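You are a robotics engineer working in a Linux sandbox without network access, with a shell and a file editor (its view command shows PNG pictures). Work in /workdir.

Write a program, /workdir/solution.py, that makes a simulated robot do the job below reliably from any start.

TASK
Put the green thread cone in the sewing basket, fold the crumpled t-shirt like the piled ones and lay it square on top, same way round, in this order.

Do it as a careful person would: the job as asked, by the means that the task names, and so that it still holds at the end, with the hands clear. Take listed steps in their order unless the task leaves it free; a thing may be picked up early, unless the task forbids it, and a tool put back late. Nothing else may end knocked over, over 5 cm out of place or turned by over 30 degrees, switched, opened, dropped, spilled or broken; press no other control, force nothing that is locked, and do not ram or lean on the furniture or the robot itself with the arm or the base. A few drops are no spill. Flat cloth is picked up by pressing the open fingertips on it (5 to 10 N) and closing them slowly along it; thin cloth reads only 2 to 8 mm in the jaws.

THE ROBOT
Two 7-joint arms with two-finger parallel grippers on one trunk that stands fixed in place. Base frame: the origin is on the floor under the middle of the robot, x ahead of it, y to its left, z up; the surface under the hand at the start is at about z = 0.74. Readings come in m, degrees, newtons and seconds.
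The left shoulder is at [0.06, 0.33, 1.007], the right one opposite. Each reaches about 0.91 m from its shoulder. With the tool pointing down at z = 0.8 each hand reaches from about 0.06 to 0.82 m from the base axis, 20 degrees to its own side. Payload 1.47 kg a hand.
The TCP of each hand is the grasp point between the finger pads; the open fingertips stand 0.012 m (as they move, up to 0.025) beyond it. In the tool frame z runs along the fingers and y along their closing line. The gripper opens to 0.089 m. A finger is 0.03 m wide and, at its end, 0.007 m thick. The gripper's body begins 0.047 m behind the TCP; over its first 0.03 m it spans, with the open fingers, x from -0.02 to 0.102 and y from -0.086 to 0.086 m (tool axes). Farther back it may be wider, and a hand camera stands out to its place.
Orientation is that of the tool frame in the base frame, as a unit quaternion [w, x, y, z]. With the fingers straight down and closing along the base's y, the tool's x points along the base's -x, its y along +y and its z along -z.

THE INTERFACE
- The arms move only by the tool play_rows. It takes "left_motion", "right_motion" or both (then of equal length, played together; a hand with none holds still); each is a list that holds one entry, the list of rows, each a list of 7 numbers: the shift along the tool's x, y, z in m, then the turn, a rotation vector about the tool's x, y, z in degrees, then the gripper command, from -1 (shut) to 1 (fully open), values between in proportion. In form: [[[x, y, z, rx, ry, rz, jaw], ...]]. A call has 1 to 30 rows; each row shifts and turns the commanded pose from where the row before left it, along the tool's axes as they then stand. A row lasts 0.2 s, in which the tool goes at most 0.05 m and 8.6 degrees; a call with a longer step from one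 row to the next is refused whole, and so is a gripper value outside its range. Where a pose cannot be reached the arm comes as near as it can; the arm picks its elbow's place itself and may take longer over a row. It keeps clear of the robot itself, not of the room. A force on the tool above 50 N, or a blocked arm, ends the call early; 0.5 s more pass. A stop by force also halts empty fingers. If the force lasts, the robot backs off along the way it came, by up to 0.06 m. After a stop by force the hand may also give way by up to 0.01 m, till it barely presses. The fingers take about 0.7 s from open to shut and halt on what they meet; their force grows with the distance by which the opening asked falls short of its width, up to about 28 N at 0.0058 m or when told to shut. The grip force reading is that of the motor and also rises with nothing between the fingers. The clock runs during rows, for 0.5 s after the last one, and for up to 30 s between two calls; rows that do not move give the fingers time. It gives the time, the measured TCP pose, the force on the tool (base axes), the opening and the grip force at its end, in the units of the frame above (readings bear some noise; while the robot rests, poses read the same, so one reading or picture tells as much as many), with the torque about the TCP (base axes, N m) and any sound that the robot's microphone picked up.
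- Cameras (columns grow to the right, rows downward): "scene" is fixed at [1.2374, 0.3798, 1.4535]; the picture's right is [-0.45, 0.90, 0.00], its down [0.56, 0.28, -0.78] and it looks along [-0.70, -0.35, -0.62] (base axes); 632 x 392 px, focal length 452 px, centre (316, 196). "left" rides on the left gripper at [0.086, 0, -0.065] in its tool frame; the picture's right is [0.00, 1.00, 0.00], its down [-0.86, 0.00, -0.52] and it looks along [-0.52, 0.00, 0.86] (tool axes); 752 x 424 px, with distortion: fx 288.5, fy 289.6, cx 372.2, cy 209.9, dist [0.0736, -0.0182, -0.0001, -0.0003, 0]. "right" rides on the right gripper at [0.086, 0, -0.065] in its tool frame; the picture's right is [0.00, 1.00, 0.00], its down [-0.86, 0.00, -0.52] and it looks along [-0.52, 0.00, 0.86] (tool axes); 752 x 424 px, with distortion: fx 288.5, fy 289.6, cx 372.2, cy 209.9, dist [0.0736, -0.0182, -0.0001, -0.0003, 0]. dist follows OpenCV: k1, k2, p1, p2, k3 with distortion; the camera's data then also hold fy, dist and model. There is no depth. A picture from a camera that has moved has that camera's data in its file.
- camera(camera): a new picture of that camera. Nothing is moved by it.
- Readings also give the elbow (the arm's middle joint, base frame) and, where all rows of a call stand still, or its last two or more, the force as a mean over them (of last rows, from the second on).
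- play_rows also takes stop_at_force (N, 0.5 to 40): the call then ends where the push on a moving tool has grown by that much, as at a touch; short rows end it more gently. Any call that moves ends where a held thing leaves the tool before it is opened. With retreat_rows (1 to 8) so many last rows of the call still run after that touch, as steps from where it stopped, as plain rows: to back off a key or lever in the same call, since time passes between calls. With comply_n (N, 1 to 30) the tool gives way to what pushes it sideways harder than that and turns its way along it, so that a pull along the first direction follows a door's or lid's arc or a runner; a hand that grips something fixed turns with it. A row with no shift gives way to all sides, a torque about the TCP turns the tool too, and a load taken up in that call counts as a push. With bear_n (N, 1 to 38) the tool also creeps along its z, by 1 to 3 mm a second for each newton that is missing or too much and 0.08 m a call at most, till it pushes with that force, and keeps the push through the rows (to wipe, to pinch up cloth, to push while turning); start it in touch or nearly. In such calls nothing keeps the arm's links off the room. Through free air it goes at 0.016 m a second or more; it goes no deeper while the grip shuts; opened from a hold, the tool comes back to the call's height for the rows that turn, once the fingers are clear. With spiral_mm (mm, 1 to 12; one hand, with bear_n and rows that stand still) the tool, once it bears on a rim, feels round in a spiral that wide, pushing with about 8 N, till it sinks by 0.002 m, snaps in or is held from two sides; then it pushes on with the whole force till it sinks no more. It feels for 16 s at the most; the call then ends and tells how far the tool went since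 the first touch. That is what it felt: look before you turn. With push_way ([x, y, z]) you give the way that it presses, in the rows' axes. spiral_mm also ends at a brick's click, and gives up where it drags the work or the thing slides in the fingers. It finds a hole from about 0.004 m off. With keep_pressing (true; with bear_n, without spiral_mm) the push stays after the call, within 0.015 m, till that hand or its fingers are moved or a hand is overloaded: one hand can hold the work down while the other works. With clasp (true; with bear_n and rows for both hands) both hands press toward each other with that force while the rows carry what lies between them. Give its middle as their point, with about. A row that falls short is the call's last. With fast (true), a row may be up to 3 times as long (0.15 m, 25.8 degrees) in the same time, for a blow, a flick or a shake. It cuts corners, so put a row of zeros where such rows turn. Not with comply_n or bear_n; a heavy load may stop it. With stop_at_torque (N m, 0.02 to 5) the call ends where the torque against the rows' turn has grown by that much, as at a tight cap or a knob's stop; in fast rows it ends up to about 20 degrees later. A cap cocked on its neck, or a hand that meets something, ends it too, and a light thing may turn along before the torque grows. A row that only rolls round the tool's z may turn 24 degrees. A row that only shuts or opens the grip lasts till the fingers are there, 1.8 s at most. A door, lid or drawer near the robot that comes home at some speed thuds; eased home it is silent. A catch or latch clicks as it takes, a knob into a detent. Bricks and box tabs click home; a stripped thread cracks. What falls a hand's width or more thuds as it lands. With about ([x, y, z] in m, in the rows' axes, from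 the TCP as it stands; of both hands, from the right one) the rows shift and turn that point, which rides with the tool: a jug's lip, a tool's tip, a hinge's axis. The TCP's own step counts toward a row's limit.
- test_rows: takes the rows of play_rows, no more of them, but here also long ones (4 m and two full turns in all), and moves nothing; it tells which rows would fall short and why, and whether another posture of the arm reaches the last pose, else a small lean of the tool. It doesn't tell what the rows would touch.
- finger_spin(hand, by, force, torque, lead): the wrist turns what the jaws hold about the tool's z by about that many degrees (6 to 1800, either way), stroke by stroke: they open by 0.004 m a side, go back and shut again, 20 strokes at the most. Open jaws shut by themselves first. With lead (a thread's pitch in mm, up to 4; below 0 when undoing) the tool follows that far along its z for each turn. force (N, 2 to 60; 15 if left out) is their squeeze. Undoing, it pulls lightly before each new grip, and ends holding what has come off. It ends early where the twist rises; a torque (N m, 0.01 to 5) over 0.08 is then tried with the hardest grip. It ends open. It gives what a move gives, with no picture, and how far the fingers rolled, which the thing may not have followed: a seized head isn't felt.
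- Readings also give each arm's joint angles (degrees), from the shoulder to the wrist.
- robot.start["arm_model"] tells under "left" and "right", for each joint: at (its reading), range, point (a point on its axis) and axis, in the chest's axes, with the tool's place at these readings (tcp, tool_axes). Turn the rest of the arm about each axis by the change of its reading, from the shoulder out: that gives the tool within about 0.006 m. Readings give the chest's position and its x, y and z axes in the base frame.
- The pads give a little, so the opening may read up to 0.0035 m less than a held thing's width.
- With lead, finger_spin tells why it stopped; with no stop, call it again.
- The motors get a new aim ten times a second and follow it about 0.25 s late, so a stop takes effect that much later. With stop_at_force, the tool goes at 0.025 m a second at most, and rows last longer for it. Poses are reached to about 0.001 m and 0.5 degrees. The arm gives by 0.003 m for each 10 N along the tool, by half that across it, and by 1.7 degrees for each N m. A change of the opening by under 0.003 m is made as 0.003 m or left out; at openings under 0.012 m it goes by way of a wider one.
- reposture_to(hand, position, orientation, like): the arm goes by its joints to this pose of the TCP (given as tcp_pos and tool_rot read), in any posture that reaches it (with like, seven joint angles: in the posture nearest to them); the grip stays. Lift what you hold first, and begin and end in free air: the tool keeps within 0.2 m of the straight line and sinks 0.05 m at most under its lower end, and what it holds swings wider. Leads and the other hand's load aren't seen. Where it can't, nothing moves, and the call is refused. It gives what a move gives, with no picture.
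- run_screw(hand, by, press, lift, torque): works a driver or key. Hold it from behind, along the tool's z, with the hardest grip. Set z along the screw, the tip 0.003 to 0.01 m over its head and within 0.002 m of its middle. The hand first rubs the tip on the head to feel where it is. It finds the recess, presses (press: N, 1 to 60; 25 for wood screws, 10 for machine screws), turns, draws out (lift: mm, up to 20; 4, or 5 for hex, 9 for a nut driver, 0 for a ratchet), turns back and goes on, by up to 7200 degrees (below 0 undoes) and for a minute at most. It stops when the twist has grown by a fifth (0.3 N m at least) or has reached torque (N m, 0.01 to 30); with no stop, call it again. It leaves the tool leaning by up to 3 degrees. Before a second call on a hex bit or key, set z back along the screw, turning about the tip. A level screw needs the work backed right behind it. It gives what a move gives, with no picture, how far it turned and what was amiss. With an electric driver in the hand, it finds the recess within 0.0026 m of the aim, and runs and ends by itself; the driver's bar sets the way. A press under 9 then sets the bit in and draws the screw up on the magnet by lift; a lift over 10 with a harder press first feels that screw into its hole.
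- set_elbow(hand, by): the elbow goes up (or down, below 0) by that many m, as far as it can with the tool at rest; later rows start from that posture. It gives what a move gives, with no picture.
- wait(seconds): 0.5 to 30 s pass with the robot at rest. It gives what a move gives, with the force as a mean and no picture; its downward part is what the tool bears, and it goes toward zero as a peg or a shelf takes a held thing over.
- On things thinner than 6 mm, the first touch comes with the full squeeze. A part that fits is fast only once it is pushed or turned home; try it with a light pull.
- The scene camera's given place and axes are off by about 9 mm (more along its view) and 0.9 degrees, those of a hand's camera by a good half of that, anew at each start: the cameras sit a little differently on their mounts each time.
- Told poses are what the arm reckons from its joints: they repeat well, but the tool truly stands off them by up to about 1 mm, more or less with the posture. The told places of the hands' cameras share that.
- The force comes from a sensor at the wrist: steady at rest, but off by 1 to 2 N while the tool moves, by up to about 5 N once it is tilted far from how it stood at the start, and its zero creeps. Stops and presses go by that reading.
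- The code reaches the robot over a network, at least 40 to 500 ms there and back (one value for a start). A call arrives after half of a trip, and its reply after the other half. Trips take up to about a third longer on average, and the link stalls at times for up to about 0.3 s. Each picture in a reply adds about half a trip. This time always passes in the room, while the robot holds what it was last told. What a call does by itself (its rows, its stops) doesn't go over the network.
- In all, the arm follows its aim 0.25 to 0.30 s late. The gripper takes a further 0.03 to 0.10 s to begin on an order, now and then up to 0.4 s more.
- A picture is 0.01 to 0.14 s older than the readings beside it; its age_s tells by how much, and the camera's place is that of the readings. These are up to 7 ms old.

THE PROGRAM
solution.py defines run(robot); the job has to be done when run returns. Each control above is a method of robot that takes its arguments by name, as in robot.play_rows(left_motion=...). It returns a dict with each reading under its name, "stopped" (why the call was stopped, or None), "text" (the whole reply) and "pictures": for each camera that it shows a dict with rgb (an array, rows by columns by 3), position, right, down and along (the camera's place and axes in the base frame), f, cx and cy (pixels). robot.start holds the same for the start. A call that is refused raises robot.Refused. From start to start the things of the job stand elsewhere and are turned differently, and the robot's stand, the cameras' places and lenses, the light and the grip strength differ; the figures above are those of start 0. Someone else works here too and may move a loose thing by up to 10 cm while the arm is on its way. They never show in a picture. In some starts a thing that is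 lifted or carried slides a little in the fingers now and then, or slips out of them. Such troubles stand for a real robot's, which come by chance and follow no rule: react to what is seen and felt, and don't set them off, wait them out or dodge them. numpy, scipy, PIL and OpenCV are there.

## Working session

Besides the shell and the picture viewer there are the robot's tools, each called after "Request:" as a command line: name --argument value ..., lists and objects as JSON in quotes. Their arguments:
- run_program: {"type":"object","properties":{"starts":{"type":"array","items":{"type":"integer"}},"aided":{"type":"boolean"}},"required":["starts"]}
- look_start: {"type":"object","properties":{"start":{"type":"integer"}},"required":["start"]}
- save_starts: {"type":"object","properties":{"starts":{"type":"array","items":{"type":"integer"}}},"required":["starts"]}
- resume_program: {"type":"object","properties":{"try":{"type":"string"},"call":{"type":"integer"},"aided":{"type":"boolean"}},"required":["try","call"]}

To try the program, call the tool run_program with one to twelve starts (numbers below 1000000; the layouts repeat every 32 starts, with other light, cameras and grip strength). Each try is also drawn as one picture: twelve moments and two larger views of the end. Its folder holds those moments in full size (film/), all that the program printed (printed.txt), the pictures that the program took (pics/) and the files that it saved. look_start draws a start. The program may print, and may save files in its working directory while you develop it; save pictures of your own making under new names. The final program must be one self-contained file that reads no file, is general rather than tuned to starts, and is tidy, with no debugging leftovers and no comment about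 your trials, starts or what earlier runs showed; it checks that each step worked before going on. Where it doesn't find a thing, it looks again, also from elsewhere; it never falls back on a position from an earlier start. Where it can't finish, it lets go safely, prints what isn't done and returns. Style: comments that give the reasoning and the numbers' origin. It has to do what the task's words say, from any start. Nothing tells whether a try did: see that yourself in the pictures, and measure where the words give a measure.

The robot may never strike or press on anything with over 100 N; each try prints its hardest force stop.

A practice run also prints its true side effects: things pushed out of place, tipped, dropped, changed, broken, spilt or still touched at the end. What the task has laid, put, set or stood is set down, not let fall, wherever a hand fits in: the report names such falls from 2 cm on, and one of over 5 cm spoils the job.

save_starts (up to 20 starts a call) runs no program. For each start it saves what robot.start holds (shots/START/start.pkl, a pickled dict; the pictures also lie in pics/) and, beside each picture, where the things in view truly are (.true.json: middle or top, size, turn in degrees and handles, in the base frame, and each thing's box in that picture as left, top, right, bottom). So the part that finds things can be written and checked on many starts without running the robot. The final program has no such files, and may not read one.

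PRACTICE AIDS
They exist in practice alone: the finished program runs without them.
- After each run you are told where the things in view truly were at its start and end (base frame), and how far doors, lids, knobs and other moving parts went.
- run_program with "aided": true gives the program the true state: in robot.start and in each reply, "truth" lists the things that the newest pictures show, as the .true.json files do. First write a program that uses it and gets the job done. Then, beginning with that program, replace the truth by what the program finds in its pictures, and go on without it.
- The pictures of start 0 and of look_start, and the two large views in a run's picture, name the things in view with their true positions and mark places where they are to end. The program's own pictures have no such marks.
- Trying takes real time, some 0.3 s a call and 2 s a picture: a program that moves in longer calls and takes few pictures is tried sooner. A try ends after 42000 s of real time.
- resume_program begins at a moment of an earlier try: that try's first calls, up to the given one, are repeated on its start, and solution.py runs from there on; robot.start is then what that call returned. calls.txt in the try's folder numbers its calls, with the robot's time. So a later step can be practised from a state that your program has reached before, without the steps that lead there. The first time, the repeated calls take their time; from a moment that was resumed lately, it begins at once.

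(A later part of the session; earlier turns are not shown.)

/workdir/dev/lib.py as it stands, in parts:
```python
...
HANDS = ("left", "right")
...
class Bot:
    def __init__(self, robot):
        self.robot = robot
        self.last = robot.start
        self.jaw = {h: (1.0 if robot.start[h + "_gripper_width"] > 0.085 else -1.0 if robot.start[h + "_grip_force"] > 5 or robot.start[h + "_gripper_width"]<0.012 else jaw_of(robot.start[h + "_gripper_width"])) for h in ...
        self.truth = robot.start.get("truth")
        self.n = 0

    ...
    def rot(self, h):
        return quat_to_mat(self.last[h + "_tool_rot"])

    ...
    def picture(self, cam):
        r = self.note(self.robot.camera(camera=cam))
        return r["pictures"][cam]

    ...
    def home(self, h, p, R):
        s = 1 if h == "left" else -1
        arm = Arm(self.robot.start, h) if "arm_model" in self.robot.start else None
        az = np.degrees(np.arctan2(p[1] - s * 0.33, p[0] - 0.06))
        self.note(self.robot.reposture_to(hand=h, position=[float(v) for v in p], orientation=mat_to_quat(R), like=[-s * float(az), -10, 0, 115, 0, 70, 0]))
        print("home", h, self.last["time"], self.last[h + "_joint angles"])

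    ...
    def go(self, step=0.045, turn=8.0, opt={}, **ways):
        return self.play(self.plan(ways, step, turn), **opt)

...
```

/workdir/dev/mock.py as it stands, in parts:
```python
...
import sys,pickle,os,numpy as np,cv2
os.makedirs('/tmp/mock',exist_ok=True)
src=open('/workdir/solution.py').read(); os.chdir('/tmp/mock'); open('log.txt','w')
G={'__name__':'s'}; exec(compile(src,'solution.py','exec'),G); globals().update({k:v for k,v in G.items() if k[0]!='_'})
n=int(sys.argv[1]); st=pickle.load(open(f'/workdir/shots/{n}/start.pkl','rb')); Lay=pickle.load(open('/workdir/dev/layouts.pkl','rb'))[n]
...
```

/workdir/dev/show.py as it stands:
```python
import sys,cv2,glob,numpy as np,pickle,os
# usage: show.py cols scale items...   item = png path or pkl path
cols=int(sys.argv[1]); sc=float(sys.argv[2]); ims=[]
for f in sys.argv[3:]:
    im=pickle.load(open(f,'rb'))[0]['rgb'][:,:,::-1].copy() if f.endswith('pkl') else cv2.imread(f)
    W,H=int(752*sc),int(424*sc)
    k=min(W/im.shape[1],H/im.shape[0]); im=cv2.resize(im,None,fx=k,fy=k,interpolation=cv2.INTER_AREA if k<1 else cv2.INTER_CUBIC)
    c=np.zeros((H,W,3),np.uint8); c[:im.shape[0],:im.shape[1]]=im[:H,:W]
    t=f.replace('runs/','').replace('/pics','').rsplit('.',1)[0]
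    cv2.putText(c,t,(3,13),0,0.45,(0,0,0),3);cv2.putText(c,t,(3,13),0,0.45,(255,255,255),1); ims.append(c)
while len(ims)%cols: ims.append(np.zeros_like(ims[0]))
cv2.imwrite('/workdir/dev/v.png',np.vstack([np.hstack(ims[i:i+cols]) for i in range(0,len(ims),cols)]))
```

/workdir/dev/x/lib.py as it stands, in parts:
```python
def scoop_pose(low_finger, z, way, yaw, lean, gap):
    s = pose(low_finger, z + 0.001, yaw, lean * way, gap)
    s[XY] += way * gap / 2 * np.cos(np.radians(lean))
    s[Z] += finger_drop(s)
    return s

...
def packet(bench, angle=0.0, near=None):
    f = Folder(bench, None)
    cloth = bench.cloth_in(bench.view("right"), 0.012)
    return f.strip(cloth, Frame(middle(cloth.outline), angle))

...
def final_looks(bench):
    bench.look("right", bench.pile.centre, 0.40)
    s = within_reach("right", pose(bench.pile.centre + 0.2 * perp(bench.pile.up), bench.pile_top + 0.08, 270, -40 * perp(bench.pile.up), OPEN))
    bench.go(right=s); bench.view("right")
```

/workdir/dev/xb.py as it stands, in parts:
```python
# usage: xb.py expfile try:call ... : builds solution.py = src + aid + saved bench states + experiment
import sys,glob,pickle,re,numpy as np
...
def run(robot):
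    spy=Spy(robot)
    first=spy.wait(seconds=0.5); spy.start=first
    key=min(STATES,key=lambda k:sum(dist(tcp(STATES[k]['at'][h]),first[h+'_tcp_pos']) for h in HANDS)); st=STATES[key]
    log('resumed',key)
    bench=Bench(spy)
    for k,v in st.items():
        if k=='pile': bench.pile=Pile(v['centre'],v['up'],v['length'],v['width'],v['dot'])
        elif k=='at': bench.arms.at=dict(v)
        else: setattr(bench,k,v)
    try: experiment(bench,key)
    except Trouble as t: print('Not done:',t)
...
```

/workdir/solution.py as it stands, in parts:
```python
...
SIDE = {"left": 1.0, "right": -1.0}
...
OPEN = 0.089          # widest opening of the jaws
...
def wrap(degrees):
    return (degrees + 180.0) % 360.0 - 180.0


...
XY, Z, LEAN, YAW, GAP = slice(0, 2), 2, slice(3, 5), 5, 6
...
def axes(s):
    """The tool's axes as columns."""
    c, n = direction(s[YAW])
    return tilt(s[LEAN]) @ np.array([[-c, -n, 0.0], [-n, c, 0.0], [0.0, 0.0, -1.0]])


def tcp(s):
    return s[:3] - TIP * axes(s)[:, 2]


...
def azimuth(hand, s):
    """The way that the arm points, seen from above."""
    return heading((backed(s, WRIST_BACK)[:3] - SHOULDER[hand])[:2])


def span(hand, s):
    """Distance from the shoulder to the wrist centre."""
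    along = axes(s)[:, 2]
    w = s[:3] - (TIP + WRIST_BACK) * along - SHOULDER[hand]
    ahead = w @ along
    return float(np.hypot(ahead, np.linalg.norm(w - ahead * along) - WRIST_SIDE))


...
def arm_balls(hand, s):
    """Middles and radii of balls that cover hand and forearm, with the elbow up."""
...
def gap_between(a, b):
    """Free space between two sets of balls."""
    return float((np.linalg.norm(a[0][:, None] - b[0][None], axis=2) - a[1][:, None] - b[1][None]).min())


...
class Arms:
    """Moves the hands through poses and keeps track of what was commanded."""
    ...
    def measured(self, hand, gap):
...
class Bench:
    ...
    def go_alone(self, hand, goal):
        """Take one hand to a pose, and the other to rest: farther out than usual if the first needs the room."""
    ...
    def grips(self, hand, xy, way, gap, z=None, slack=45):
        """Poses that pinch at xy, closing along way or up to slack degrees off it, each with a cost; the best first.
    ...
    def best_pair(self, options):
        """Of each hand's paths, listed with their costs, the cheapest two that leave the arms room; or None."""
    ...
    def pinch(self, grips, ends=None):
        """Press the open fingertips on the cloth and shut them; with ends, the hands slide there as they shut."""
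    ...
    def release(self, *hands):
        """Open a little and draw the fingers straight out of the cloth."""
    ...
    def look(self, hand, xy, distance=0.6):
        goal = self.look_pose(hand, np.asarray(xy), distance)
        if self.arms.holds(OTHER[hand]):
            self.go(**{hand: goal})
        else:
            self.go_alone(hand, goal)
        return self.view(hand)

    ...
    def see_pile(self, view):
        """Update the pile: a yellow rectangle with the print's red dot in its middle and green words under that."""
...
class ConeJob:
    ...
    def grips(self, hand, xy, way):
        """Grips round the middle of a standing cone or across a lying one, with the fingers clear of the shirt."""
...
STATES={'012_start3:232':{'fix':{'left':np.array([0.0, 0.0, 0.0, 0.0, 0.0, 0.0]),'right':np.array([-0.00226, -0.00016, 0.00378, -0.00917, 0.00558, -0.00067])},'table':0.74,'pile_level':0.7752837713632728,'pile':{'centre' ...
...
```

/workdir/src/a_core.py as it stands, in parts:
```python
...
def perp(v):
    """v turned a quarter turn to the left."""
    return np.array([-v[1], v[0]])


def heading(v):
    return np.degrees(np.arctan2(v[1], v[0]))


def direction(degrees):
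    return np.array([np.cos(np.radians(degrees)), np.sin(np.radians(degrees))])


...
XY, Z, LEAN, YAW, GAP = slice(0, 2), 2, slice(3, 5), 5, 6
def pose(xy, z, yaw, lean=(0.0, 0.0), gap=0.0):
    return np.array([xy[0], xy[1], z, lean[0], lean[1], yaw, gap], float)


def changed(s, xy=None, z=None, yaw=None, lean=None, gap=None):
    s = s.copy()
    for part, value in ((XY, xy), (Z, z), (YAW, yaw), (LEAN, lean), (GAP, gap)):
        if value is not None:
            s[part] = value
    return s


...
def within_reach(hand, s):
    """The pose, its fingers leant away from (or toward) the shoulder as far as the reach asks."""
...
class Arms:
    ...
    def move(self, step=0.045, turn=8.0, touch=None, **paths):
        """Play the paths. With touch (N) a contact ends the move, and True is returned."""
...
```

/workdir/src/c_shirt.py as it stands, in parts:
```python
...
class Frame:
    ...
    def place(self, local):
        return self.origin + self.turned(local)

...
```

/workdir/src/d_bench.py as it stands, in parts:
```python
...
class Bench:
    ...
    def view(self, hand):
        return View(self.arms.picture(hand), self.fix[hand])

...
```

View /workdir/dev/v.png

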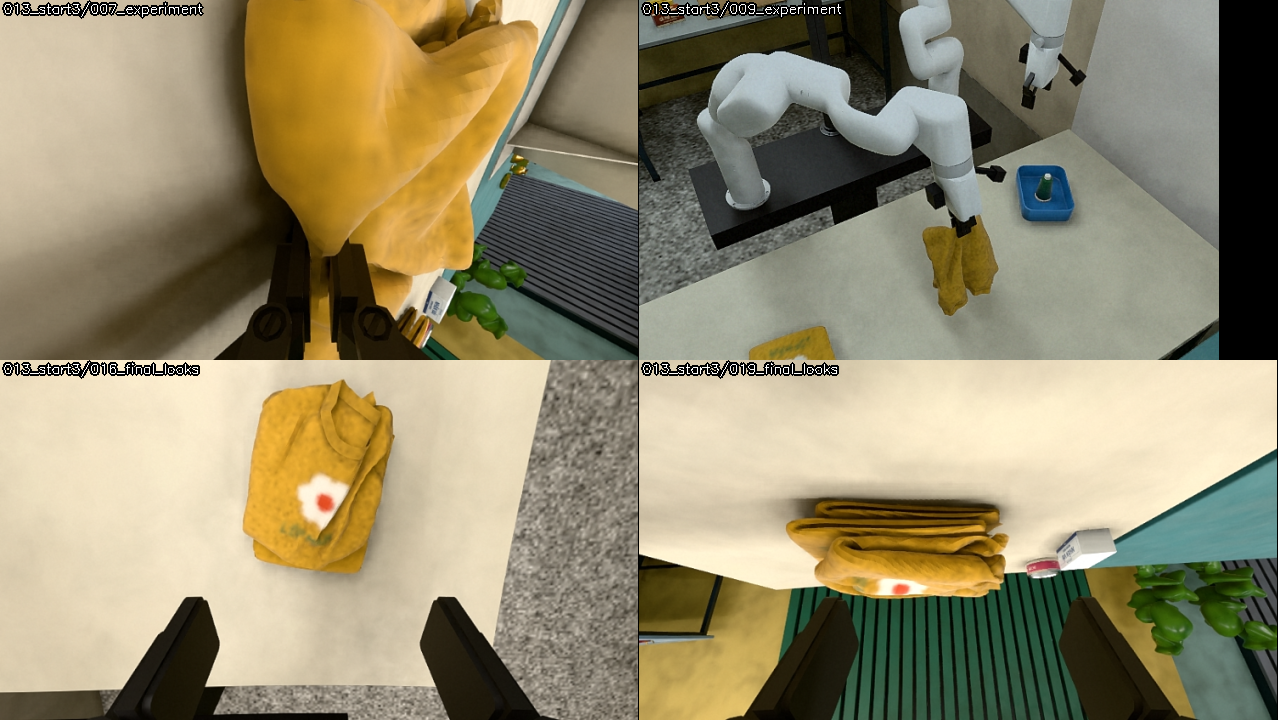

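```bash
cd /workdir; cat >> dev/x/lib.py <<'E'

def scoop_at(bench, end, way, yaw, bite, lean=45, gap=0.06):
    arms = bench.arms
    sc = lambda d, dz, g: scoop_pose(end + d * way, bench.table + dz, way, yaw, lean, g)
    bench.go(right=sc(-0.02, 0.03, gap))
    arms.move(step=0.012, right=[sc(-0.02, 0, gap), sc(0.005, 0, gap)] + [sc(0.005 + k * (bite - 0.01), 0, gap * (1 - k)) for k in (0.2, 0.4, 0.6, 0.75, 0.9)])
    arms.move(right=[changed(arms.at["right"], gap=0.0)])
E
cat dev/x/lib.py - > dev/x/x2.py <<'E'

def experiment(bench, key):
    arms, pile = bench.arms, bench.pile
    frame, length, width = packet(bench)
    skew = 38
    way = direction(frame.angle + skew); yaw = 90 + frame.angle + skew
    scoop_at(bench, frame.place((0.004, -width / 2 + 0.004)), way, yaw, 0.04)
    bench.view("right")
    s, top = arms.at["right"], bench.pile_top
    w = direction(heading(pile.up) - skew)
    near = pile.centre - pile.up * pile.length / 2 + perp(pile.up) * pile.width / 2 + 0.025 * w
    turned = 270.0 + heading(w)
    L = 0.235
    hang = top + L + 0.02
    path = [changed(s, xy=s[XY] + 0.02 * way, z=s[Z] + 0.07), changed(s, xy=s[XY] + 0.1 * way, z=s[Z] + 0.18, lean=(0, 0)),
            changed(s, xy=s[XY] + 0.16 * way, z=hang, lean=(0, 0))]
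    arms.move(step=0.03, right=[within_reach("right", p) for p in path])
    arms.picture("scene")
    P = lambda d, h, lean: within_reach("right", pose(near + w * d, top + h, turned, lean * w))
    arms.move(step=0.03, right=[within_reach("right", pose((s[XY] + 0.12 * way + pile.centre) / 2, hang, (yaw + turned) / 2))])
    arms.picture("scene")
    arms.move(step=0.03, right=[P(L + 0.005, L + 0.02, 10)])
    arms.move(step=0.022, right=[P(L / 2 + 0.01, L / 2 + 0.015, 40), P(0.025, 0.035, 55), P(0, 0.022, 55)])
    last = arms.at["right"]
    out = changed(last, xy=last[XY] - 0.03 * w, z=last[Z] + 0.012, gap=0.03)
    arms.move(step=0.02, right=[changed(last, gap=0.03)] * 3 + [out, changed(out, z=out[Z] + 0.03), within_reach("right", changed(out, z=out[Z] + 0.1))])
    final_looks(bench)
E
python3 dev/xb.py dev/x/x2.py 012_start3:232; python3 -c "
import pickle
p=pickle.load(open('runs/013_start3/002_packet.pkl','rb'))
for t in p[1]: print(t)"
```

```text
{'name': 'green thread cone', 'centre': [0.496, 0.407, 0.787], 'size': [0.048, 0.048, 0.086], 'yaw': 136.0, 'tilt': 0, 'foot_top_z': [0.744, 0.83]}
{'name': 'tee basket', 'top': [0.5, 0.402, 0.744], 'size': [0.132, 0.172], 'yaw': -120.0}
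{'name': 'yellow t-shirt', 'centre': [0.602, 0.005, 0.755], 'corners': [[0.725, 0.054, 0.742], [0.526, 0.102, 0.755], [0.523, -0.092, 0.756], [0.704, -0.076, 0.745]], 'top_z': 0.797, 'own_corners': [[0.669, -0.017, 0.761], [0.646, 0.031, 0.76], [0.621, -0.015, 0.75], [0.617, 0.039, 0.756]], 'lies_open': 0.27, 'neck': [0.72, 0.005, 0.743]}
{'name': 'sewing basket', 'centre': [0.5, 0.402, 0.765], 'size': [0.14, 0.18, 0.05], 'yaw': -120.0, 'tilt': 0, 'foot_top_z': [0.74, 0.79]}
```

Request:
resume_program --try "012_start3" --call 232 --aided true

```text
start 3: the program ran to its end; ended at 462 s after 22 calls; force stops 0; side effects: none; picture: runs/014_start3/film.png
truly, at the start (base frame, m): green thread cone middle [0.373, -0.266, 0.783], turned 61.0 degrees; tee basket top [0.499, 0.402, 0.744], turned -120.0 degrees; yellow t-shirt middle [0.598, -0.012, 0.764], its own corners (two of the hem, then the upper outer ends) [[0.586, 0.017, 0.741], [0.577, -0.007, 0.741], [0.628, -0.057, 0.741], [0.515, -0.007, 0.747]], the middle of its top edge [0.658, -0.003, 0.75], 23% lying open; sewing basket middle [0.499, 0.402, 0.765], turned -120.0 degrees
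truly, at the end (base frame, m): green thread cone middle [0.496, 0.407, 0.787], turned 136.0 degrees; tee basket top [0.5, 0.402, 0.744], turned -120.0 degrees; yellow t-shirt middle [0.669, -0.396, 0.8], its own corners (two of the hem, then the upper outer ends) [[0.733, -0.382, 0.797], [0.695, -0.394, 0.784], [0.674, -0.411, 0.783], [0.661, -0.423, 0.809]], the middle of its top edge [0.772, -0.41, 0.789], 26% lying open; folded yellow t-shirt middle [0.671, -0.396, 0.771], turned -100.0 degrees; folded yellow t-shirt middle [0.68, -0.41, 0.75], turned -102.0 degrees; sewing basket middle [0.5, 0.402, 0.765], turned -120.0 degrees; woven label box middle [0.94, -0.48, 0.76], turned -84.0 degrees
```

```bash
cd /workdir; d=$(ls -d runs/* | tail -1); grep -v came $d/log.txt | cut -c1-130; python3 dev/show.py 3 0.72 $(ls $d/*.pkl | tail -5)
```

```text
1 wait run:1533 t=417.3 r=1
resumed 012_start3:232
   STRIP [0.511 0.005] -0.9 length 0.214 width 0.191
4 play scoop_at:1577 t=421.8 r=2 r[ 0.5   -0.096  0.815] F[-0.1 -0.9  0.2] w0.0605 j[ 66  15 -35 136 143  17 -52]
5 play scoop_at:1578 t=424.8 r=15 r[ 0.526 -0.076  0.766] F[-0.3 -1.5  3. ] w0.0088 j[ 63  28 -33 129 146  24 -50]
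6 play scoop_at:1579 t=430.5 r=68 r[ 0.526 -0.076  0.766] F[-0.4 -1.3  3.1] w0.0088 j[ 63  28 -33 129 146  24 -50]
8 play experiment:1596 t=434.8 r=41 r[0.662 0.028 1.062] F[ 0.1 -1.2 -0.4] w0.0080 j[ 51  40 -38  55  26  75  73]
10 play experiment:1599 t=437.4 r=20 r[ 0.653 -0.192  1.062] F[-0.4 -0.4  0.3] w0.0075 j[ 34  33 -34  61  18  91  10]
12 play experiment:1601 t=440.6 r=29 r[ 0.748 -0.478  1.062] F[ 0.1 -0.8  0.5] w0.0075 j[  6  40 -31  54  15  73 -60]
13 play experiment:1602 t=445.0 r=54 r[ 0.58  -0.287  0.819] F[ 0.8 -0.5  0.1] w0.0075 j[ 86  52 -70 134 -30  11  20]
14 play experiment:1605 t=448.1 r=21 r[ 0.56  -0.265  0.931] F[ 0.1 -0.4 -0.3] w0.0295 j[106  38 -89 136 -32  27  10]
16 play go_alone:712 t=451.4 r=2 l[0.42  0.38  1.065] F[-0.1  0.1 -0.1] w0.0887 j[ -8 -22   0 123   0  80  17] r[ 0.611 -0.394  1.
17 repo untwist:288 t=454.8 r=2 r[ 0.611 -0.395  1.051] F[-0.3 -0.8  0.9] w0.0887 j[ 142   -1 -149  108    2   53   -8]
19 test final_looks:1572 right hand would fall short: row 5, 6 (row 5: joint 1 at its end (1 is at the shoulder); short by 0.004 m
21 play final_looks:1572 t=462.0 r=4 r[ 0.705 -0.183  0.883] F[ 0.1 -0.1  1.3] w0.0887 j[ 41  59 -34  55  -8  80 -68]
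```

View /workdir/dev/v.png

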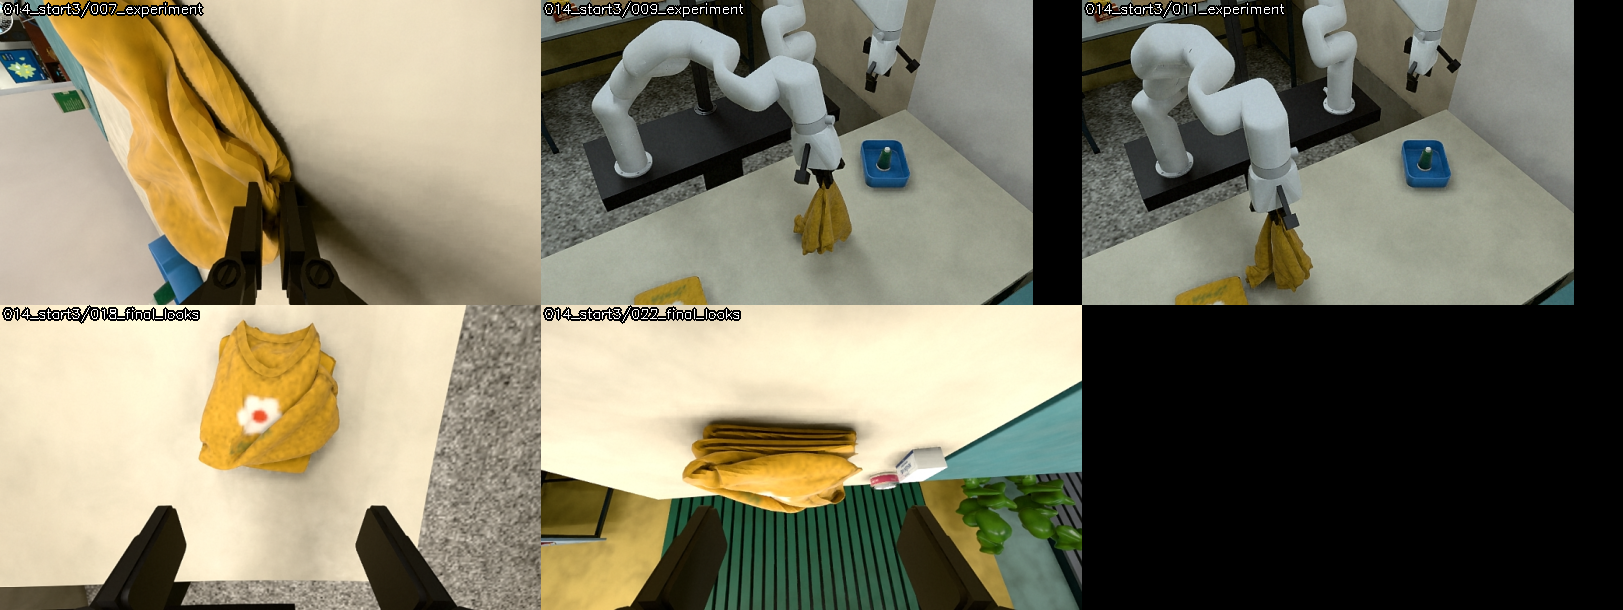

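```bash
cd /workdir; python3 - <<'E'
import pickle,numpy as np,glob,json,re
L=pickle.load(open('dev/layouts.pkl','rb'))
S=np.array([.06,.33]); R=np.array([.06,-.33])
P={}
for n in range(32):
    for f in glob.glob(f'shots/{n}/pics/*.true.json'):
        t=json.load(open(f)); t=t if isinstance(t,list) else t.get('things',t)
        c=[x for x in t if x['name']=='folded yellow t-shirt']
        if c: P[n]=max(c,key=lambda x:x['centre'][2])
    for f in sorted(glob.glob(f'runs/01[012]_start{n}/00*_survey.pkl')):
        c=[x for x in pickle.load(open(f,'rb'))[1] or [] if x['name']=='folded yellow t-shirt']
        if c: P[n]=max(c,key=lambda x:x['centre'][2])
print(P[3])
for n,t in sorted(P.items(),key=lambda kv:np.linalg.norm(np.array(kv[1]['centre'][:2])-S)):
    c=np.array(t['centre'][:2]); a=(t['yaw']+90+90)%180-90; u=np.array([np.cos(np.radians(a)),np.sin(np.radians(a))]); v=np.array([-u[1],u[0]])
    d=lambda i,j,O=S:np.linalg.norm(c+i*u+j*v-O)
    print(n,c,'yaw %.0f'%a,'edge %.2f'%L[n]['edge'],'rel %.2f'%(c[0]-L[n]['edge']),'NL %.2f ML %.2f FL %.2f NM %.2f NR %.2f | right: near %.2f far %.2f'%(d(-.1,.075),d(0,.08),d(.1,.075),d(-.1,0),d(-.1,-.075),d(-.11,0,R),d(.11,0,R)))
pickle.dump(P,open('dev/piles.pkl','wb'))
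E
```

```text
Traceback (most recent call last):
  File "<stdin>", line 13, in <module>
KeyError: 3
```

```bash
cd /workdir; python3 - <<'E'
import pickle,numpy as np,glob,json,re
L=pickle.load(open('dev/layouts.pkl','rb'))
S=np.array([.06,.33]); R=np.array([.06,-.33])
P={}
for n in range(32):
    for f in sorted(glob.glob(f'runs/01[012]_start{n}/0[67]*.pkl'))[-1:]:
        p=pickle.load(open(f,'rb'))[3]['pile']; P[n]=(p['centre'],p['up'],'run')
    if n not in P and L[n]['pyaw']!=0: a=np.radians(np.clip(L[n]['pyaw'],-35,35)); P[n]=(L[n]['pile'],np.array([np.cos(a),np.sin(a)]),'pic')
for n,(c,u,how) in sorted(P.items(),key=lambda kv:np.linalg.norm(kv[1][0]-S)):
    v=np.array([-u[1],u[0]])
    d=lambda i,j,O=S:np.linalg.norm(c+i*u+j*v-O)
    print(n,how,c.round(2),'yaw %.0f'%np.degrees(np.arctan2(u[1],u[0])),'edge %.2f'%L[n]['edge'],'rel %.2f'%(c[0]-L[n]['edge']),'NL %.2f ML %.2f FL %.2f NM %.2f NR %.2f | right: near %.2f far %.2f'%(d(-.1,.075),d(0,.08),d(.1,.075),d(-.1,0),d(-.1,-.075),d(-.11,0,R),d(.11,0,R)))
for t in pickle.load(open('runs/014_start3/018_final_looks.pkl','rb'))[1]: print(t)
E
```

```text
27 run [ 0.54 -0.22] yaw 1 edge 0.23 rel 0.31 NL 0.60 ML 0.67 FL 0.74 NM 0.67 NR 0.73 | right: near 0.38 far 0.60
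7 run [ 0.46 -0.33] yaw 12 edge 0.18 rel 0.28 NL 0.68 ML 0.70 FL 0.75 NM 0.75 NR 0.82 | right: near 0.30 far 0.51
9 pic [ 0.36 -0.38] yaw 35 edge 0.19 rel 0.17 NL 0.73 ML 0.70 FL 0.69 NM 0.80 NR 0.87 | right: near 0.24 far 0.39
26 run [ 0.66 -0.17] yaw 10 edge 0.37 rel 0.29 NL 0.65 ML 0.72 FL 0.79 NM 0.72 NR 0.78 | right: near 0.51 far 0.73
16 run [ 0.33 -0.4 ] yaw -3 edge 0.19 rel 0.14 NL 0.67 ML 0.71 FL 0.76 NM 0.75 NR 0.82 | right: near 0.17 far 0.39
8 pic [ 0.58 -0.29] yaw 24 edge 0.26 rel 0.32 NL 0.72 ML 0.74 FL 0.78 NM 0.79 NR 0.86 | right: near 0.42 far 0.63
2 pic [ 0.63 -0.27] yaw -18 edge 0.36 rel 0.26 NL 0.70 ML 0.79 FL 0.88 NM 0.74 NR 0.78 | right: near 0.47 far 0.67
31 pic [ 0.64 -0.27] yaw 6 edge 0.28 rel 0.36 NL 0.71 ML 0.77 FL 0.84 NM 0.78 NR 0.84 | right: near 0.47 far 0.69
29 pic [ 0.65 -0.27] yaw -11 edge 0.29 rel 0.35 NL 0.71 ML 0.80 FL 0.89 NM 0.76 NR 0.81 | right: near 0.49 far 0.70
17 pic [ 0.56 -0.35] yaw -4 edge 0.20 rel 0.36 NL 0.72 ML 0.78 FL 0.86 NM 0.78 NR 0.84 | right: near 0.39 far 0.61
15 pic [ 0.45 -0.43] yaw 35 edge 0.20 rel 0.25 NL 0.80 ML 0.78 FL 0.77 NM 0.88 NR 0.95 | right: near 0.34 far 0.48
1 run [ 0.46 -0.43] yaw 21 edge 0.19 rel 0.27 NL 0.78 ML 0.78 FL 0.80 NM 0.85 NR 0.93 | right: near 0.33 far 0.51
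10 run [ 0.6  -0.36] yaw -17 edge 0.25 rel 0.36 NL 0.75 ML 0.83 FL 0.92 NM 0.79 NR 0.84 | right: near 0.44 far 0.65
13 run [ 0.55 -0.4 ] yaw -23 edge 0.19 rel 0.36 NL 0.76 ML 0.84 FL 0.93 NM 0.80 NR 0.85 | right: near 0.39 far 0.60
12 pic [ 0.43 -0.48] yaw 11 edge 0.19 rel 0.24 NL 0.80 ML 0.81 FL 0.85 NM 0.87 NR 0.95 | right: near 0.31 far 0.50
20 pic [ 0.49 -0.48] yaw 4 edge 0.28 rel 0.21 NL 0.81 ML 0.85 FL 0.90 NM 0.88 NR 0.95 | right: near 0.36 far 0.56
3 run [ 0.67 -0.39] yaw -11 edge 0.28 rel 0.39 NL 0.82 ML 0.90 FL 0.99 NM 0.87 NR 0.92 | right: near 0.50 far 0.72
4 run [ 0.56 -0.48] yaw -3 edge 0.21 rel 0.35 NL 0.84 ML 0.89 FL 0.96 NM 0.90 NR 0.97 | right: near 0.42 far 0.63
18 pic [ 0.57 -0.52] yaw 10 edge 0.32 rel 0.25 NL 0.89 ML 0.92 FL 0.96 NM 0.96 NR 1.03 | right: near 0.45 far 0.64
24 pic [ 0.7  -0.45] yaw -29 edge 0.38 rel 0.32 NL 0.89 ML 0.99 FL 1.08 NM 0.92 NR 0.95 | right: near 0.55 far 0.76
0 run [ 0.73 -0.45] yaw -22 edge 0.38 rel 0.35 NL 0.91 ML 0.99 FL 1.09 NM 0.94 NR 0.98 | right: near 0.57 far 0.79
21 run [ 0.65 -0.53] yaw -7 edge 0.42 rel 0.24 NL 0.93 ML 0.99 FL 1.07 NM 0.99 NR 1.05 | right: near 0.52 far 0.74
22 run [ 0.67 -0.59] yaw -27 edge 0.28 rel 0.39 NL 0.98 ML 1.06 FL 1.15 NM 1.01 NR 1.06 | right: near 0.55 far 0.77
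{'name': 'green thread cone', 'centre': [0.496, 0.407, 0.787], 'size': [0.048, 0.048, 0.086], 'yaw': 136.0, 'tilt': 0, 'foot_top_z': [0.744, 0.83]}
{'name': 'tee basket', 'top': [0.5, 0.402, 0.744], 'size': [0.132, 0.172], 'yaw': -120.0}
{'name': 'yellow t-shirt', 'centre': [0.669, -0.396, 0.8], 'corners': [[0.591, -0.283, 0.813], [0.606, -0.486, 0.785], [0.767, -0.465, 0.806], [0.789, -0.359, 0.796]], 'top_z': 0.836, 'own_corners': [[0.733, -0.382, 0.797], [0.695, -0.394, 0.784], [0.674, -0.411, 0.783], [0.661, -0.423, 0.809]], 'lies_open': 0.26, 'neck': [0.772, -0.41, 0.789]}
{'name': 'folded yellow t-shirt', 'centre': [0.671, -0.396, 0.771], 'size': [0.189, 0.229, 0.021], 'yaw': -100.0, 'tilt': 0, 'foot_top_z': [0.761, 0.782]}
{'name': 'folded yellow t-shirt', 'centre': [0.68, -0.41, 0.75], 'size': [0.189, 0.229, 0.021], 'yaw': -102.0, 'tilt': 0, 'foot_top_z': [0.738, 0.762]}
{'name': 'sewing basket', 'centre': [0.5, 0.402, 0.765], 'size': [0.14, 0.18, 0.05], 'yaw': -120.0, 'tilt': 0, 'foot_top_z': [0.74, 0.79]}
```

```bash
cd /workdir; cat >> dev/x/lib.py <<'E'

def spin_one(bench, centre, angle, turn, force=4.0, to=None):
    arms = bench.arms
    yaw = 180.0 + azimuth("right", pose(centre, 0.75, 180)) - turn / 2
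    s = pose(centre, bench.table + 0.06, yaw, gap=OPEN)
    bench.go_alone("right", s)
    arms.move(right=[changed(s, z=bench.table + 0.02)])
    arms.move(touch=force, right=[changed(s, z=bench.table - 0.015)])
    s = arms.at["right"]
    to = centre if to is None else to
    arms.move(turn=6.0, step=0.02, right=[changed(s, yaw=yaw + turn, xy=to)])
    arms.move(right=[changed(arms.at["right"], z=bench.table + 0.08)])

def slide_pile(bench, side, by):
    """push the pile from one side (+1 left) by a vector"""
    arms, pile = bench.arms, bench.pile
    out = side * perp(pile.up)
    yaw = heading(-out)
    yaw = 180 + wrap(yaw - 180)
    at = lambda d, z: within_reach("right", pose(pile.centre + out * (pile.width / 2 + 0.015) + d, bench.table + z, yaw, -10 * out, OPEN))
    bench.go_alone("right", at(0.03 * out, 0.1))
    arms.move(right=[at(0.03 * out, -0.004)])
    arms.move(step=0.012, right=[at(0 * out, -0.004), at(by, -0.004), at(by + 0.02 * out, 0.0), at(by + 0.03 * out, 0.12)])
    pile.centre = pile.centre + by

def lay_two(bench, frame, length, width, lean=45):
    """frame: origin at the fold edge's middle, up toward the collar"""
    arms, pile = bench.arms, bench.pile
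    half, bite, gap = width / 2 - 0.026, 0.022, 0.05
    options = {}
    for h in HANDS:
        start = frame.place((bite, -SIDE[h] * half)); options[h] = []
        for cost, grip in bench.grips(h, start, frame.up, gap, slack=0):
            closing = axes(grip)[:2, 1]
            opened = changed(grip, xy=grip[XY] - closing * np.sign(closing @ frame.up) * (gap / 2 - 0.002))
            options[h].append((cost, [opened, changed(grip, gap=0.0)]))
    paths = bench.best_pair(options)[1]
    bench.pinch({h: p[0] for h, p in paths.items()}, {h: p[1] for h, p in paths.items()})
    at = dict(arms.at)
    yaws = {h: at[h][YAW] - wrap(frame.angle + 180) for h in HANDS}
    L, top = length - bite, bench.pile_top
    def both(xy, z, angle, lean):
        across = direction(angle + 90)
        return {h: within_reach(h, pose(xy + SIDE[h] * half * across, z, yaws[h] + angle, lean * direction(angle) - 10 * SIDE[h] * across)) for h in HANDS}
    def through(*st, **k): arms.move(**{h: [s[h] for s in st] for h in HANDS}, **k)
    a0, a1 = wrap(frame.angle + 180), heading(pile.up)
    through(both(frame.place((bite + 0.02, 0)), bench.table + 0.07, a0, 0), both(frame.place((bite + 0.1, 0)), bench.table + 0.16, a0, 0),
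            both(frame.place((bite + 0.15, 0)), top + L + 0.02, a0, 0), step=0.025)
    arms.picture("scene")
    near = pile.centre - pile.up * (pile.length / 2 - bite)
    P = lambda d, h, lean: both(near + pile.up * d, top + h, a1, lean)
    through(P(L - 0.02, L + 0.02, 10), step=0.025)
    through(P(L - 0.02, L - 0.01, 15), P(L / 2, L / 2 + 0.015, 35), P(0.025, 0.035, lean), P(0, 0.02, lean), step=0.02)
    bench.release(*HANDS)
E
cat dev/x/lib.py - > dev/x/x3.py <<'E'

def experiment(bench, key):
    arms, pile = bench.arms, bench.pile
    frame, length, width = packet(bench)
    c = frame.place((length / 2 - 0.01, 0))
    spin_one(bench, c, frame.angle, 180, to=np.array([0.5, 0.02]))
    slide_pile(bench, -1, np.array([-0.02, 0.14]))
    bench.see_pile(bench.look("right", pile.centre, 0.45))
    bench.look("right", (0.5, 0.02), 0.42)
    frame, length, width = packet(bench, 180)
    lay_two(bench, frame, length, width)
    final_looks(bench)
E
python3 dev/xb.py dev/x/x3.py 012_start3:232; cat > dev/xmock.py <<'E'
# kinematic dry run of an experiment: prints span / table / arm-gap faults; pictures come from the saved pkls
import sys,pickle,os,glob,numpy as np
src=open('/workdir/solution.py').read(); os.makedirs('/tmp/mock',exist_ok=True); os.chdir('/tmp/mock'); open('log.txt','w')
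G={'__name__':'s'}; exec(compile(src,'solution.py','exec'),G); globals().update({k:v for k,v in G.items() if k[0]!='_'})
key=sys.argv[1]; t,c=key.split(':'); P=pickle.load(open(glob.glob('/workdir/runs/%s/%03d_*.pkl'%(t,int(c)))[0],'rb'))
class Mock:
    class Refused(Exception): pass
    def __init__(s):
        s.s={h:STATES[key]['at'][h] for h in HANDS}; s.p={h:tcp(s.s[h]) for h in HANDS}; s.R={h:axes(s.s[h]) for h in HANDS}; s.w={h:0.089 for h in HANDS}; s.t=0; s.start=s.reply()
    def reply(s,**k):
        d=dict(time=s.t,stopped=None,text='',pictures={})
        for h in HANDS: d.update({h+'_tcp_pos':s.p[h].tolist(),h+'_tool_rot':np.roll(Rotation.from_matrix(s.R[h]).as_quat(),1).tolist(),h+'_force':[0,0,0],h+'_gripper_width':max(s.w[h],0.003),h+'_joint angles':[0]*7})
        d.update(k); return d
    def wait(s,**k): return s.reply()
    def test_rows(s,**k): return dict(text='ok')
    def reposture_to(s,hand,position,orientation,like):
        s.p[hand]=np.array(position); s.R[hand]=Rotation.from_quat(np.roll(orientation,-1)).as_matrix(); return s.reply()
    def play_rows(s,**k):
        m={a[:-7]:v[0] for a,v in k.items() if a.endswith('_motion')}; worst=1
        for i in range(len(next(iter(m.values())))):
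            for h,rows in m.items():
                r=rows[i]; assert k.get('fast') or (np.linalg.norm(r[:3])<=0.05 and np.linalg.norm(r[3:6])<=8.6),r
                s.p[h]=s.p[h]+s.R[h]@r[:3]; s.R[h]=s.R[h]@Rotation.from_rotvec(np.radians(r[3:6])).as_matrix(); s.w[h]=(r[6]+1)/2*0.089
            q={h:Arms.measured(type('A',(),dict(reading=s.reply()))(),h,s.w[h]) for h in HANDS}
            worst=min(worst,gap_between(*(arm_balls(h,q[h]) for h in HANDS)))
            for h in m:
                if not 0.17<span(h,q[h])<0.645: print('span',h,round(span(h,q[h]),3),q[h].round(2))
            s.t+=0.2
        if worst<0.01: print('arm gap',round(worst,3),[x.round(2) for x in q.values()])
        return s.reply()
    def camera(s,camera): return dict(pictures={camera:P[0]})
G['run'](Mock()); print(''.join(l[:150].rstrip()+'\n' for l in open('log.txt') if l[0]==' '))
E
python3 dev/xmock.py 012_start3:232
```

```text
   STRIP [0.511 0.005] -1.0 length 0.214 width 0.191
   STRIP [0.718 0.003] 179.7 length 0.212 width 0.189
   PAIR [8, 8] (25, [([-0.0, -10.0, 270.0], [-0.0, -10.0, 270.0]), ([-0.0, -0.0, 90.0], [-0.0, -0.0, 90.0])])
```

```bash
cd /workdir && ls && wc -l src/*.py dev/x/*.py && cat dev/x/lib.py && cat dev/x/x3.py | tail -40
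```

```text
dev
pics
runs
shots
solution.py
src
start0
  302 src/a_core.py
  174 src/b_see.py
  164 src/c_shirt.py
  315 src/d_bench.py
  127 src/e_cone.py
  207 src/f_spread.py
  169 src/g_fold.py
   91 dev/x/lib.py
   52 dev/x/x1.py
   64 dev/x/x2.py
  103 dev/x/x3.py
 1768 total

def scoop_pose(low_finger, z, way, yaw, lean, gap):
    s = pose(low_finger, z + 0.001, yaw, lean * way, gap)
    s[XY] += way * gap / 2 * np.cos(np.radians(lean))
    s[Z] += finger_drop(s)
    return s

def aim(point, ray_from, yaw, distance):
    """pose with the camera looking at point from the horizontal direction ray_from"""
    s = pose((0, 0), 0, yaw, -50 * ray_from, OPEN)
    s[:3] = point - axes(s) @ (distance * unit((-0.45, 0, 0.9)) + CAMERA - (0, 0, TIP))
    return s

def packet(bench, angle=0.0, near=None):
    f = Folder(bench, None)
    cloth = bench.cloth_in(bench.view("right"), 0.012)
    return f.strip(cloth, Frame(middle(cloth.outline), angle))

def scoop_up(bench, frame, bite, lean=45, gap=0.06):
    arms = bench.arms
    end, up, yaw = frame.origin, frame.up, 270.0 + frame.angle
    sc = lambda d, dz, g: scoop_pose(end + d * up, bench.table + dz, up, yaw, lean, g)
    bench.go(right=sc(-0.02, 0.03, gap))
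    arms.move(step=0.012, right=[sc(-0.02, 0, gap), sc(0.005, 0, gap)] + [sc(0.005 + k * (bite - 0.01), 0, gap * (1 - k)) for k in (0.2, 0.4, 0.6, 0.75, 0.9)])
    arms.move(right=[changed(arms.at["right"], gap=0.0)])

def final_looks(bench):
    bench.look("right", bench.pile.centre, 0.40)
    s = within_reach("right", pose(bench.pile.centre + 0.2 * perp(bench.pile.up), bench.pile_top + 0.08, 270, -40 * perp(bench.pile.up), OPEN))
    bench.go(right=s); bench.view("right")

def scoop_at(bench, end, way, yaw, bite, lean=45, gap=0.06):
    arms = bench.arms
    sc = lambda d, dz, g: scoop_pose(end + d * way, bench.table + dz, way, yaw, lean, g)
    bench.go(right=sc(-0.02, 0.03, gap))
    arms.move(step=0.012, right=[sc(-0.02, 0, gap), sc(0.005, 0, gap)] + [sc(0.005 + k * (bite - 0.01), 0, gap * (1 - k)) for k in (0.2, 0.4, 0.6, 0.75, 0.9)])
    arms.move(right=[changed(arms.at["right"], gap=0.0)])

def spin_one(bench, centre, angle, turn, force=4.0, to=None):
    arms = bench.arms
    yaw = 180.0 + azimuth("right", pose(centre, 0.75, 180)) - turn / 2
    s = pose(centre, bench.table + 0.06, yaw, gap=OPEN)
    bench.go_alone("right", s)
    arms.move(right=[changed(s, z=bench.table + 0.02)])
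    arms.move(touch=force, right=[changed(s, z=bench.table - 0.015)])
    s = arms.at["right"]
    to = centre if to is None else to
    arms.move(turn=6.0, step=0.02, right=[changed(s, yaw=yaw + turn, xy=to)])
    arms.move(right=[changed(arms.at["right"], z=bench.table + 0.08)])

def slide_pile(bench, side, by):
    """push the pile from one side (+1 left) by a vector"""
    arms, pile = bench.arms, bench.pile
    out = side * perp(pile.up)
    yaw = heading(-out)
    yaw = 180 + wrap(yaw - 180)
    at = lambda d, z: within_reach("right", pose(pile.centre + out * (pile.width / 2 + 0.015) + d, bench.table + z, yaw, -10 * out, OPEN))
    bench.go_alone("right", at(0.03 * out, 0.1))
    arms.move(right=[at(0.03 * out, -0.004)])
    arms.move(step=0.012, right=[at(0 * out, -0.004), at(by, -0.004), at(by + 0.02 * out, 0.0), at(by + 0.03 * out, 0.12)])
    pile.centre = pile.centre + by

def lay_two(bench, frame, length, width, lean=45):
    """frame: origin at the fold edge's middle, up toward the collar"""
    arms, pile = bench.arms, bench.pile
    half, bite, gap = width / 2 - 0.026, 0.022, 0.05
    options = {}
    for h in HANDS:
        start = frame.place((bite, -SIDE[h] * half)); options[h] = []
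        for cost, grip in bench.grips(h, start, frame.up, gap, slack=0):
            closing = axes(grip)[:2, 1]
            opened = changed(grip, xy=grip[XY] - closing * np.sign(closing @ frame.up) * (gap / 2 - 0.002))
            options[h].append((cost, [opened, changed(grip, gap=0.0)]))
    paths = bench.best_pair(options)[1]
    bench.pinch({h: p[0] for h, p in paths.items()}, {h: p[1] for h, p in paths.items()})
    at = dict(arms.at)
    yaws = {h: at[h][YAW] - wrap(frame.angle + 180) for h in HANDS}
    L, top = length - bite, bench.pile_top
    def both(xy, z, angle, lean):
        across = direction(angle + 90)
        return {h: within_reach(h, pose(xy + SIDE[h] * half * across, z, yaws[h] + angle, lean * direction(angle) - 10 * SIDE[h] * across)) for h in HANDS}
    def through(*st, **k): arms.move(**{h: [s[h] for s in st] for h in HANDS}, **k)
    a0, a1 = wrap(frame.angle + 180), heading(pile.up)
    through(both(frame.place((bite + 0.02, 0)), bench.table + 0.07, a0, 0), both(frame.place((bite + 0.1, 0)), bench.table + 0.16, a0, 0),
            both(frame.place((bite + 0.15, 0)), top + L + 0.02, a0, 0), step=0.025)
    arms.picture("scene")
    near = pile.centre - pile.up * (pile.length / 2 - bite)
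    P = lambda d, h, lean: both(near + pile.up * d, top + h, a1, lean)
    through(P(L - 0.02, L + 0.02, 10), step=0.025)
    through(P(L - 0.02, L - 0.01, 15), P(L / 2, L / 2 + 0.015, 35), P(0.025, 0.035, lean), P(0, 0.02, lean), step=0.02)
    bench.release(*HANDS)
    """frame: origin at the fold edge's middle, up toward the collar"""
    arms, pile = bench.arms, bench.pile
    half, bite, gap = width / 2 - 0.026, 0.022, 0.05
    options = {}
    for h in HANDS:
        start = frame.place((bite, -SIDE[h] * half)); options[h] = []
        for cost, grip in bench.grips(h, start, frame.up, gap, slack=0):
            closing = axes(grip)[:2, 1]
            opened = changed(grip, xy=grip[XY] - closing * np.sign(closing @ frame.up) * (gap / 2 - 0.002))
            options[h].append((cost, [opened, changed(grip, gap=0.0)]))
    paths = bench.best_pair(options)[1]
    bench.pinch({h: p[0] for h, p in paths.items()}, {h: p[1] for h, p in paths.items()})
    at = dict(arms.at)
    yaws = {h: at[h][YAW] - wrap(frame.angle + 180) for h in HANDS}
    L, top = length - bite, bench.pile_top
    def both(xy, z, angle, lean):
        across = direction(angle + 90)
        return {h: within_reach(h, pose(xy + SIDE[h] * half * across, z, yaws[h] + angle, lean * direction(angle) - 10 * SIDE[h] * across)) for h in HANDS}
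    def through(*st, **k): arms.move(**{h: [s[h] for s in st] for h in HANDS}, **k)
    a0, a1 = wrap(frame.angle + 180), heading(pile.up)
    through(both(frame.place((bite + 0.02, 0)), bench.table + 0.07, a0, 0), both(frame.place((bite + 0.1, 0)), bench.table + 0.16, a0, 0),
            both(frame.place((bite + 0.15, 0)), top + L + 0.02, a0, 0), step=0.025)
    arms.picture("scene")
    near = pile.centre - pile.up * (pile.length / 2 - bite)
    P = lambda d, h, lean: both(near + pile.up * d, top + h, a1, lean)
    through(P(L - 0.02, L + 0.02, 10), step=0.025)
    through(P(L - 0.02, L - 0.01, 15), P(L / 2, L / 2 + 0.015, 35), P(0.025, 0.035, lean), P(0, 0.02, lean), step=0.02)
    bench.release(*HANDS)

def experiment(bench, key):
    arms, pile = bench.arms, bench.pile
    frame, length, width = packet(bench)
    c = frame.place((length / 2 - 0.01, 0))
    spin_one(bench, c, frame.angle, 180, to=np.array([0.5, 0.02]))
    slide_pile(bench, -1, np.array([-0.02, 0.14]))
    bench.see_pile(bench.look("right", pile.centre, 0.45))
    bench.look("right", (0.5, 0.02), 0.42)
    frame, length, width = packet(bench, 180)
    lay_two(bench, frame, length, width)
    final_looks(bench)
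```

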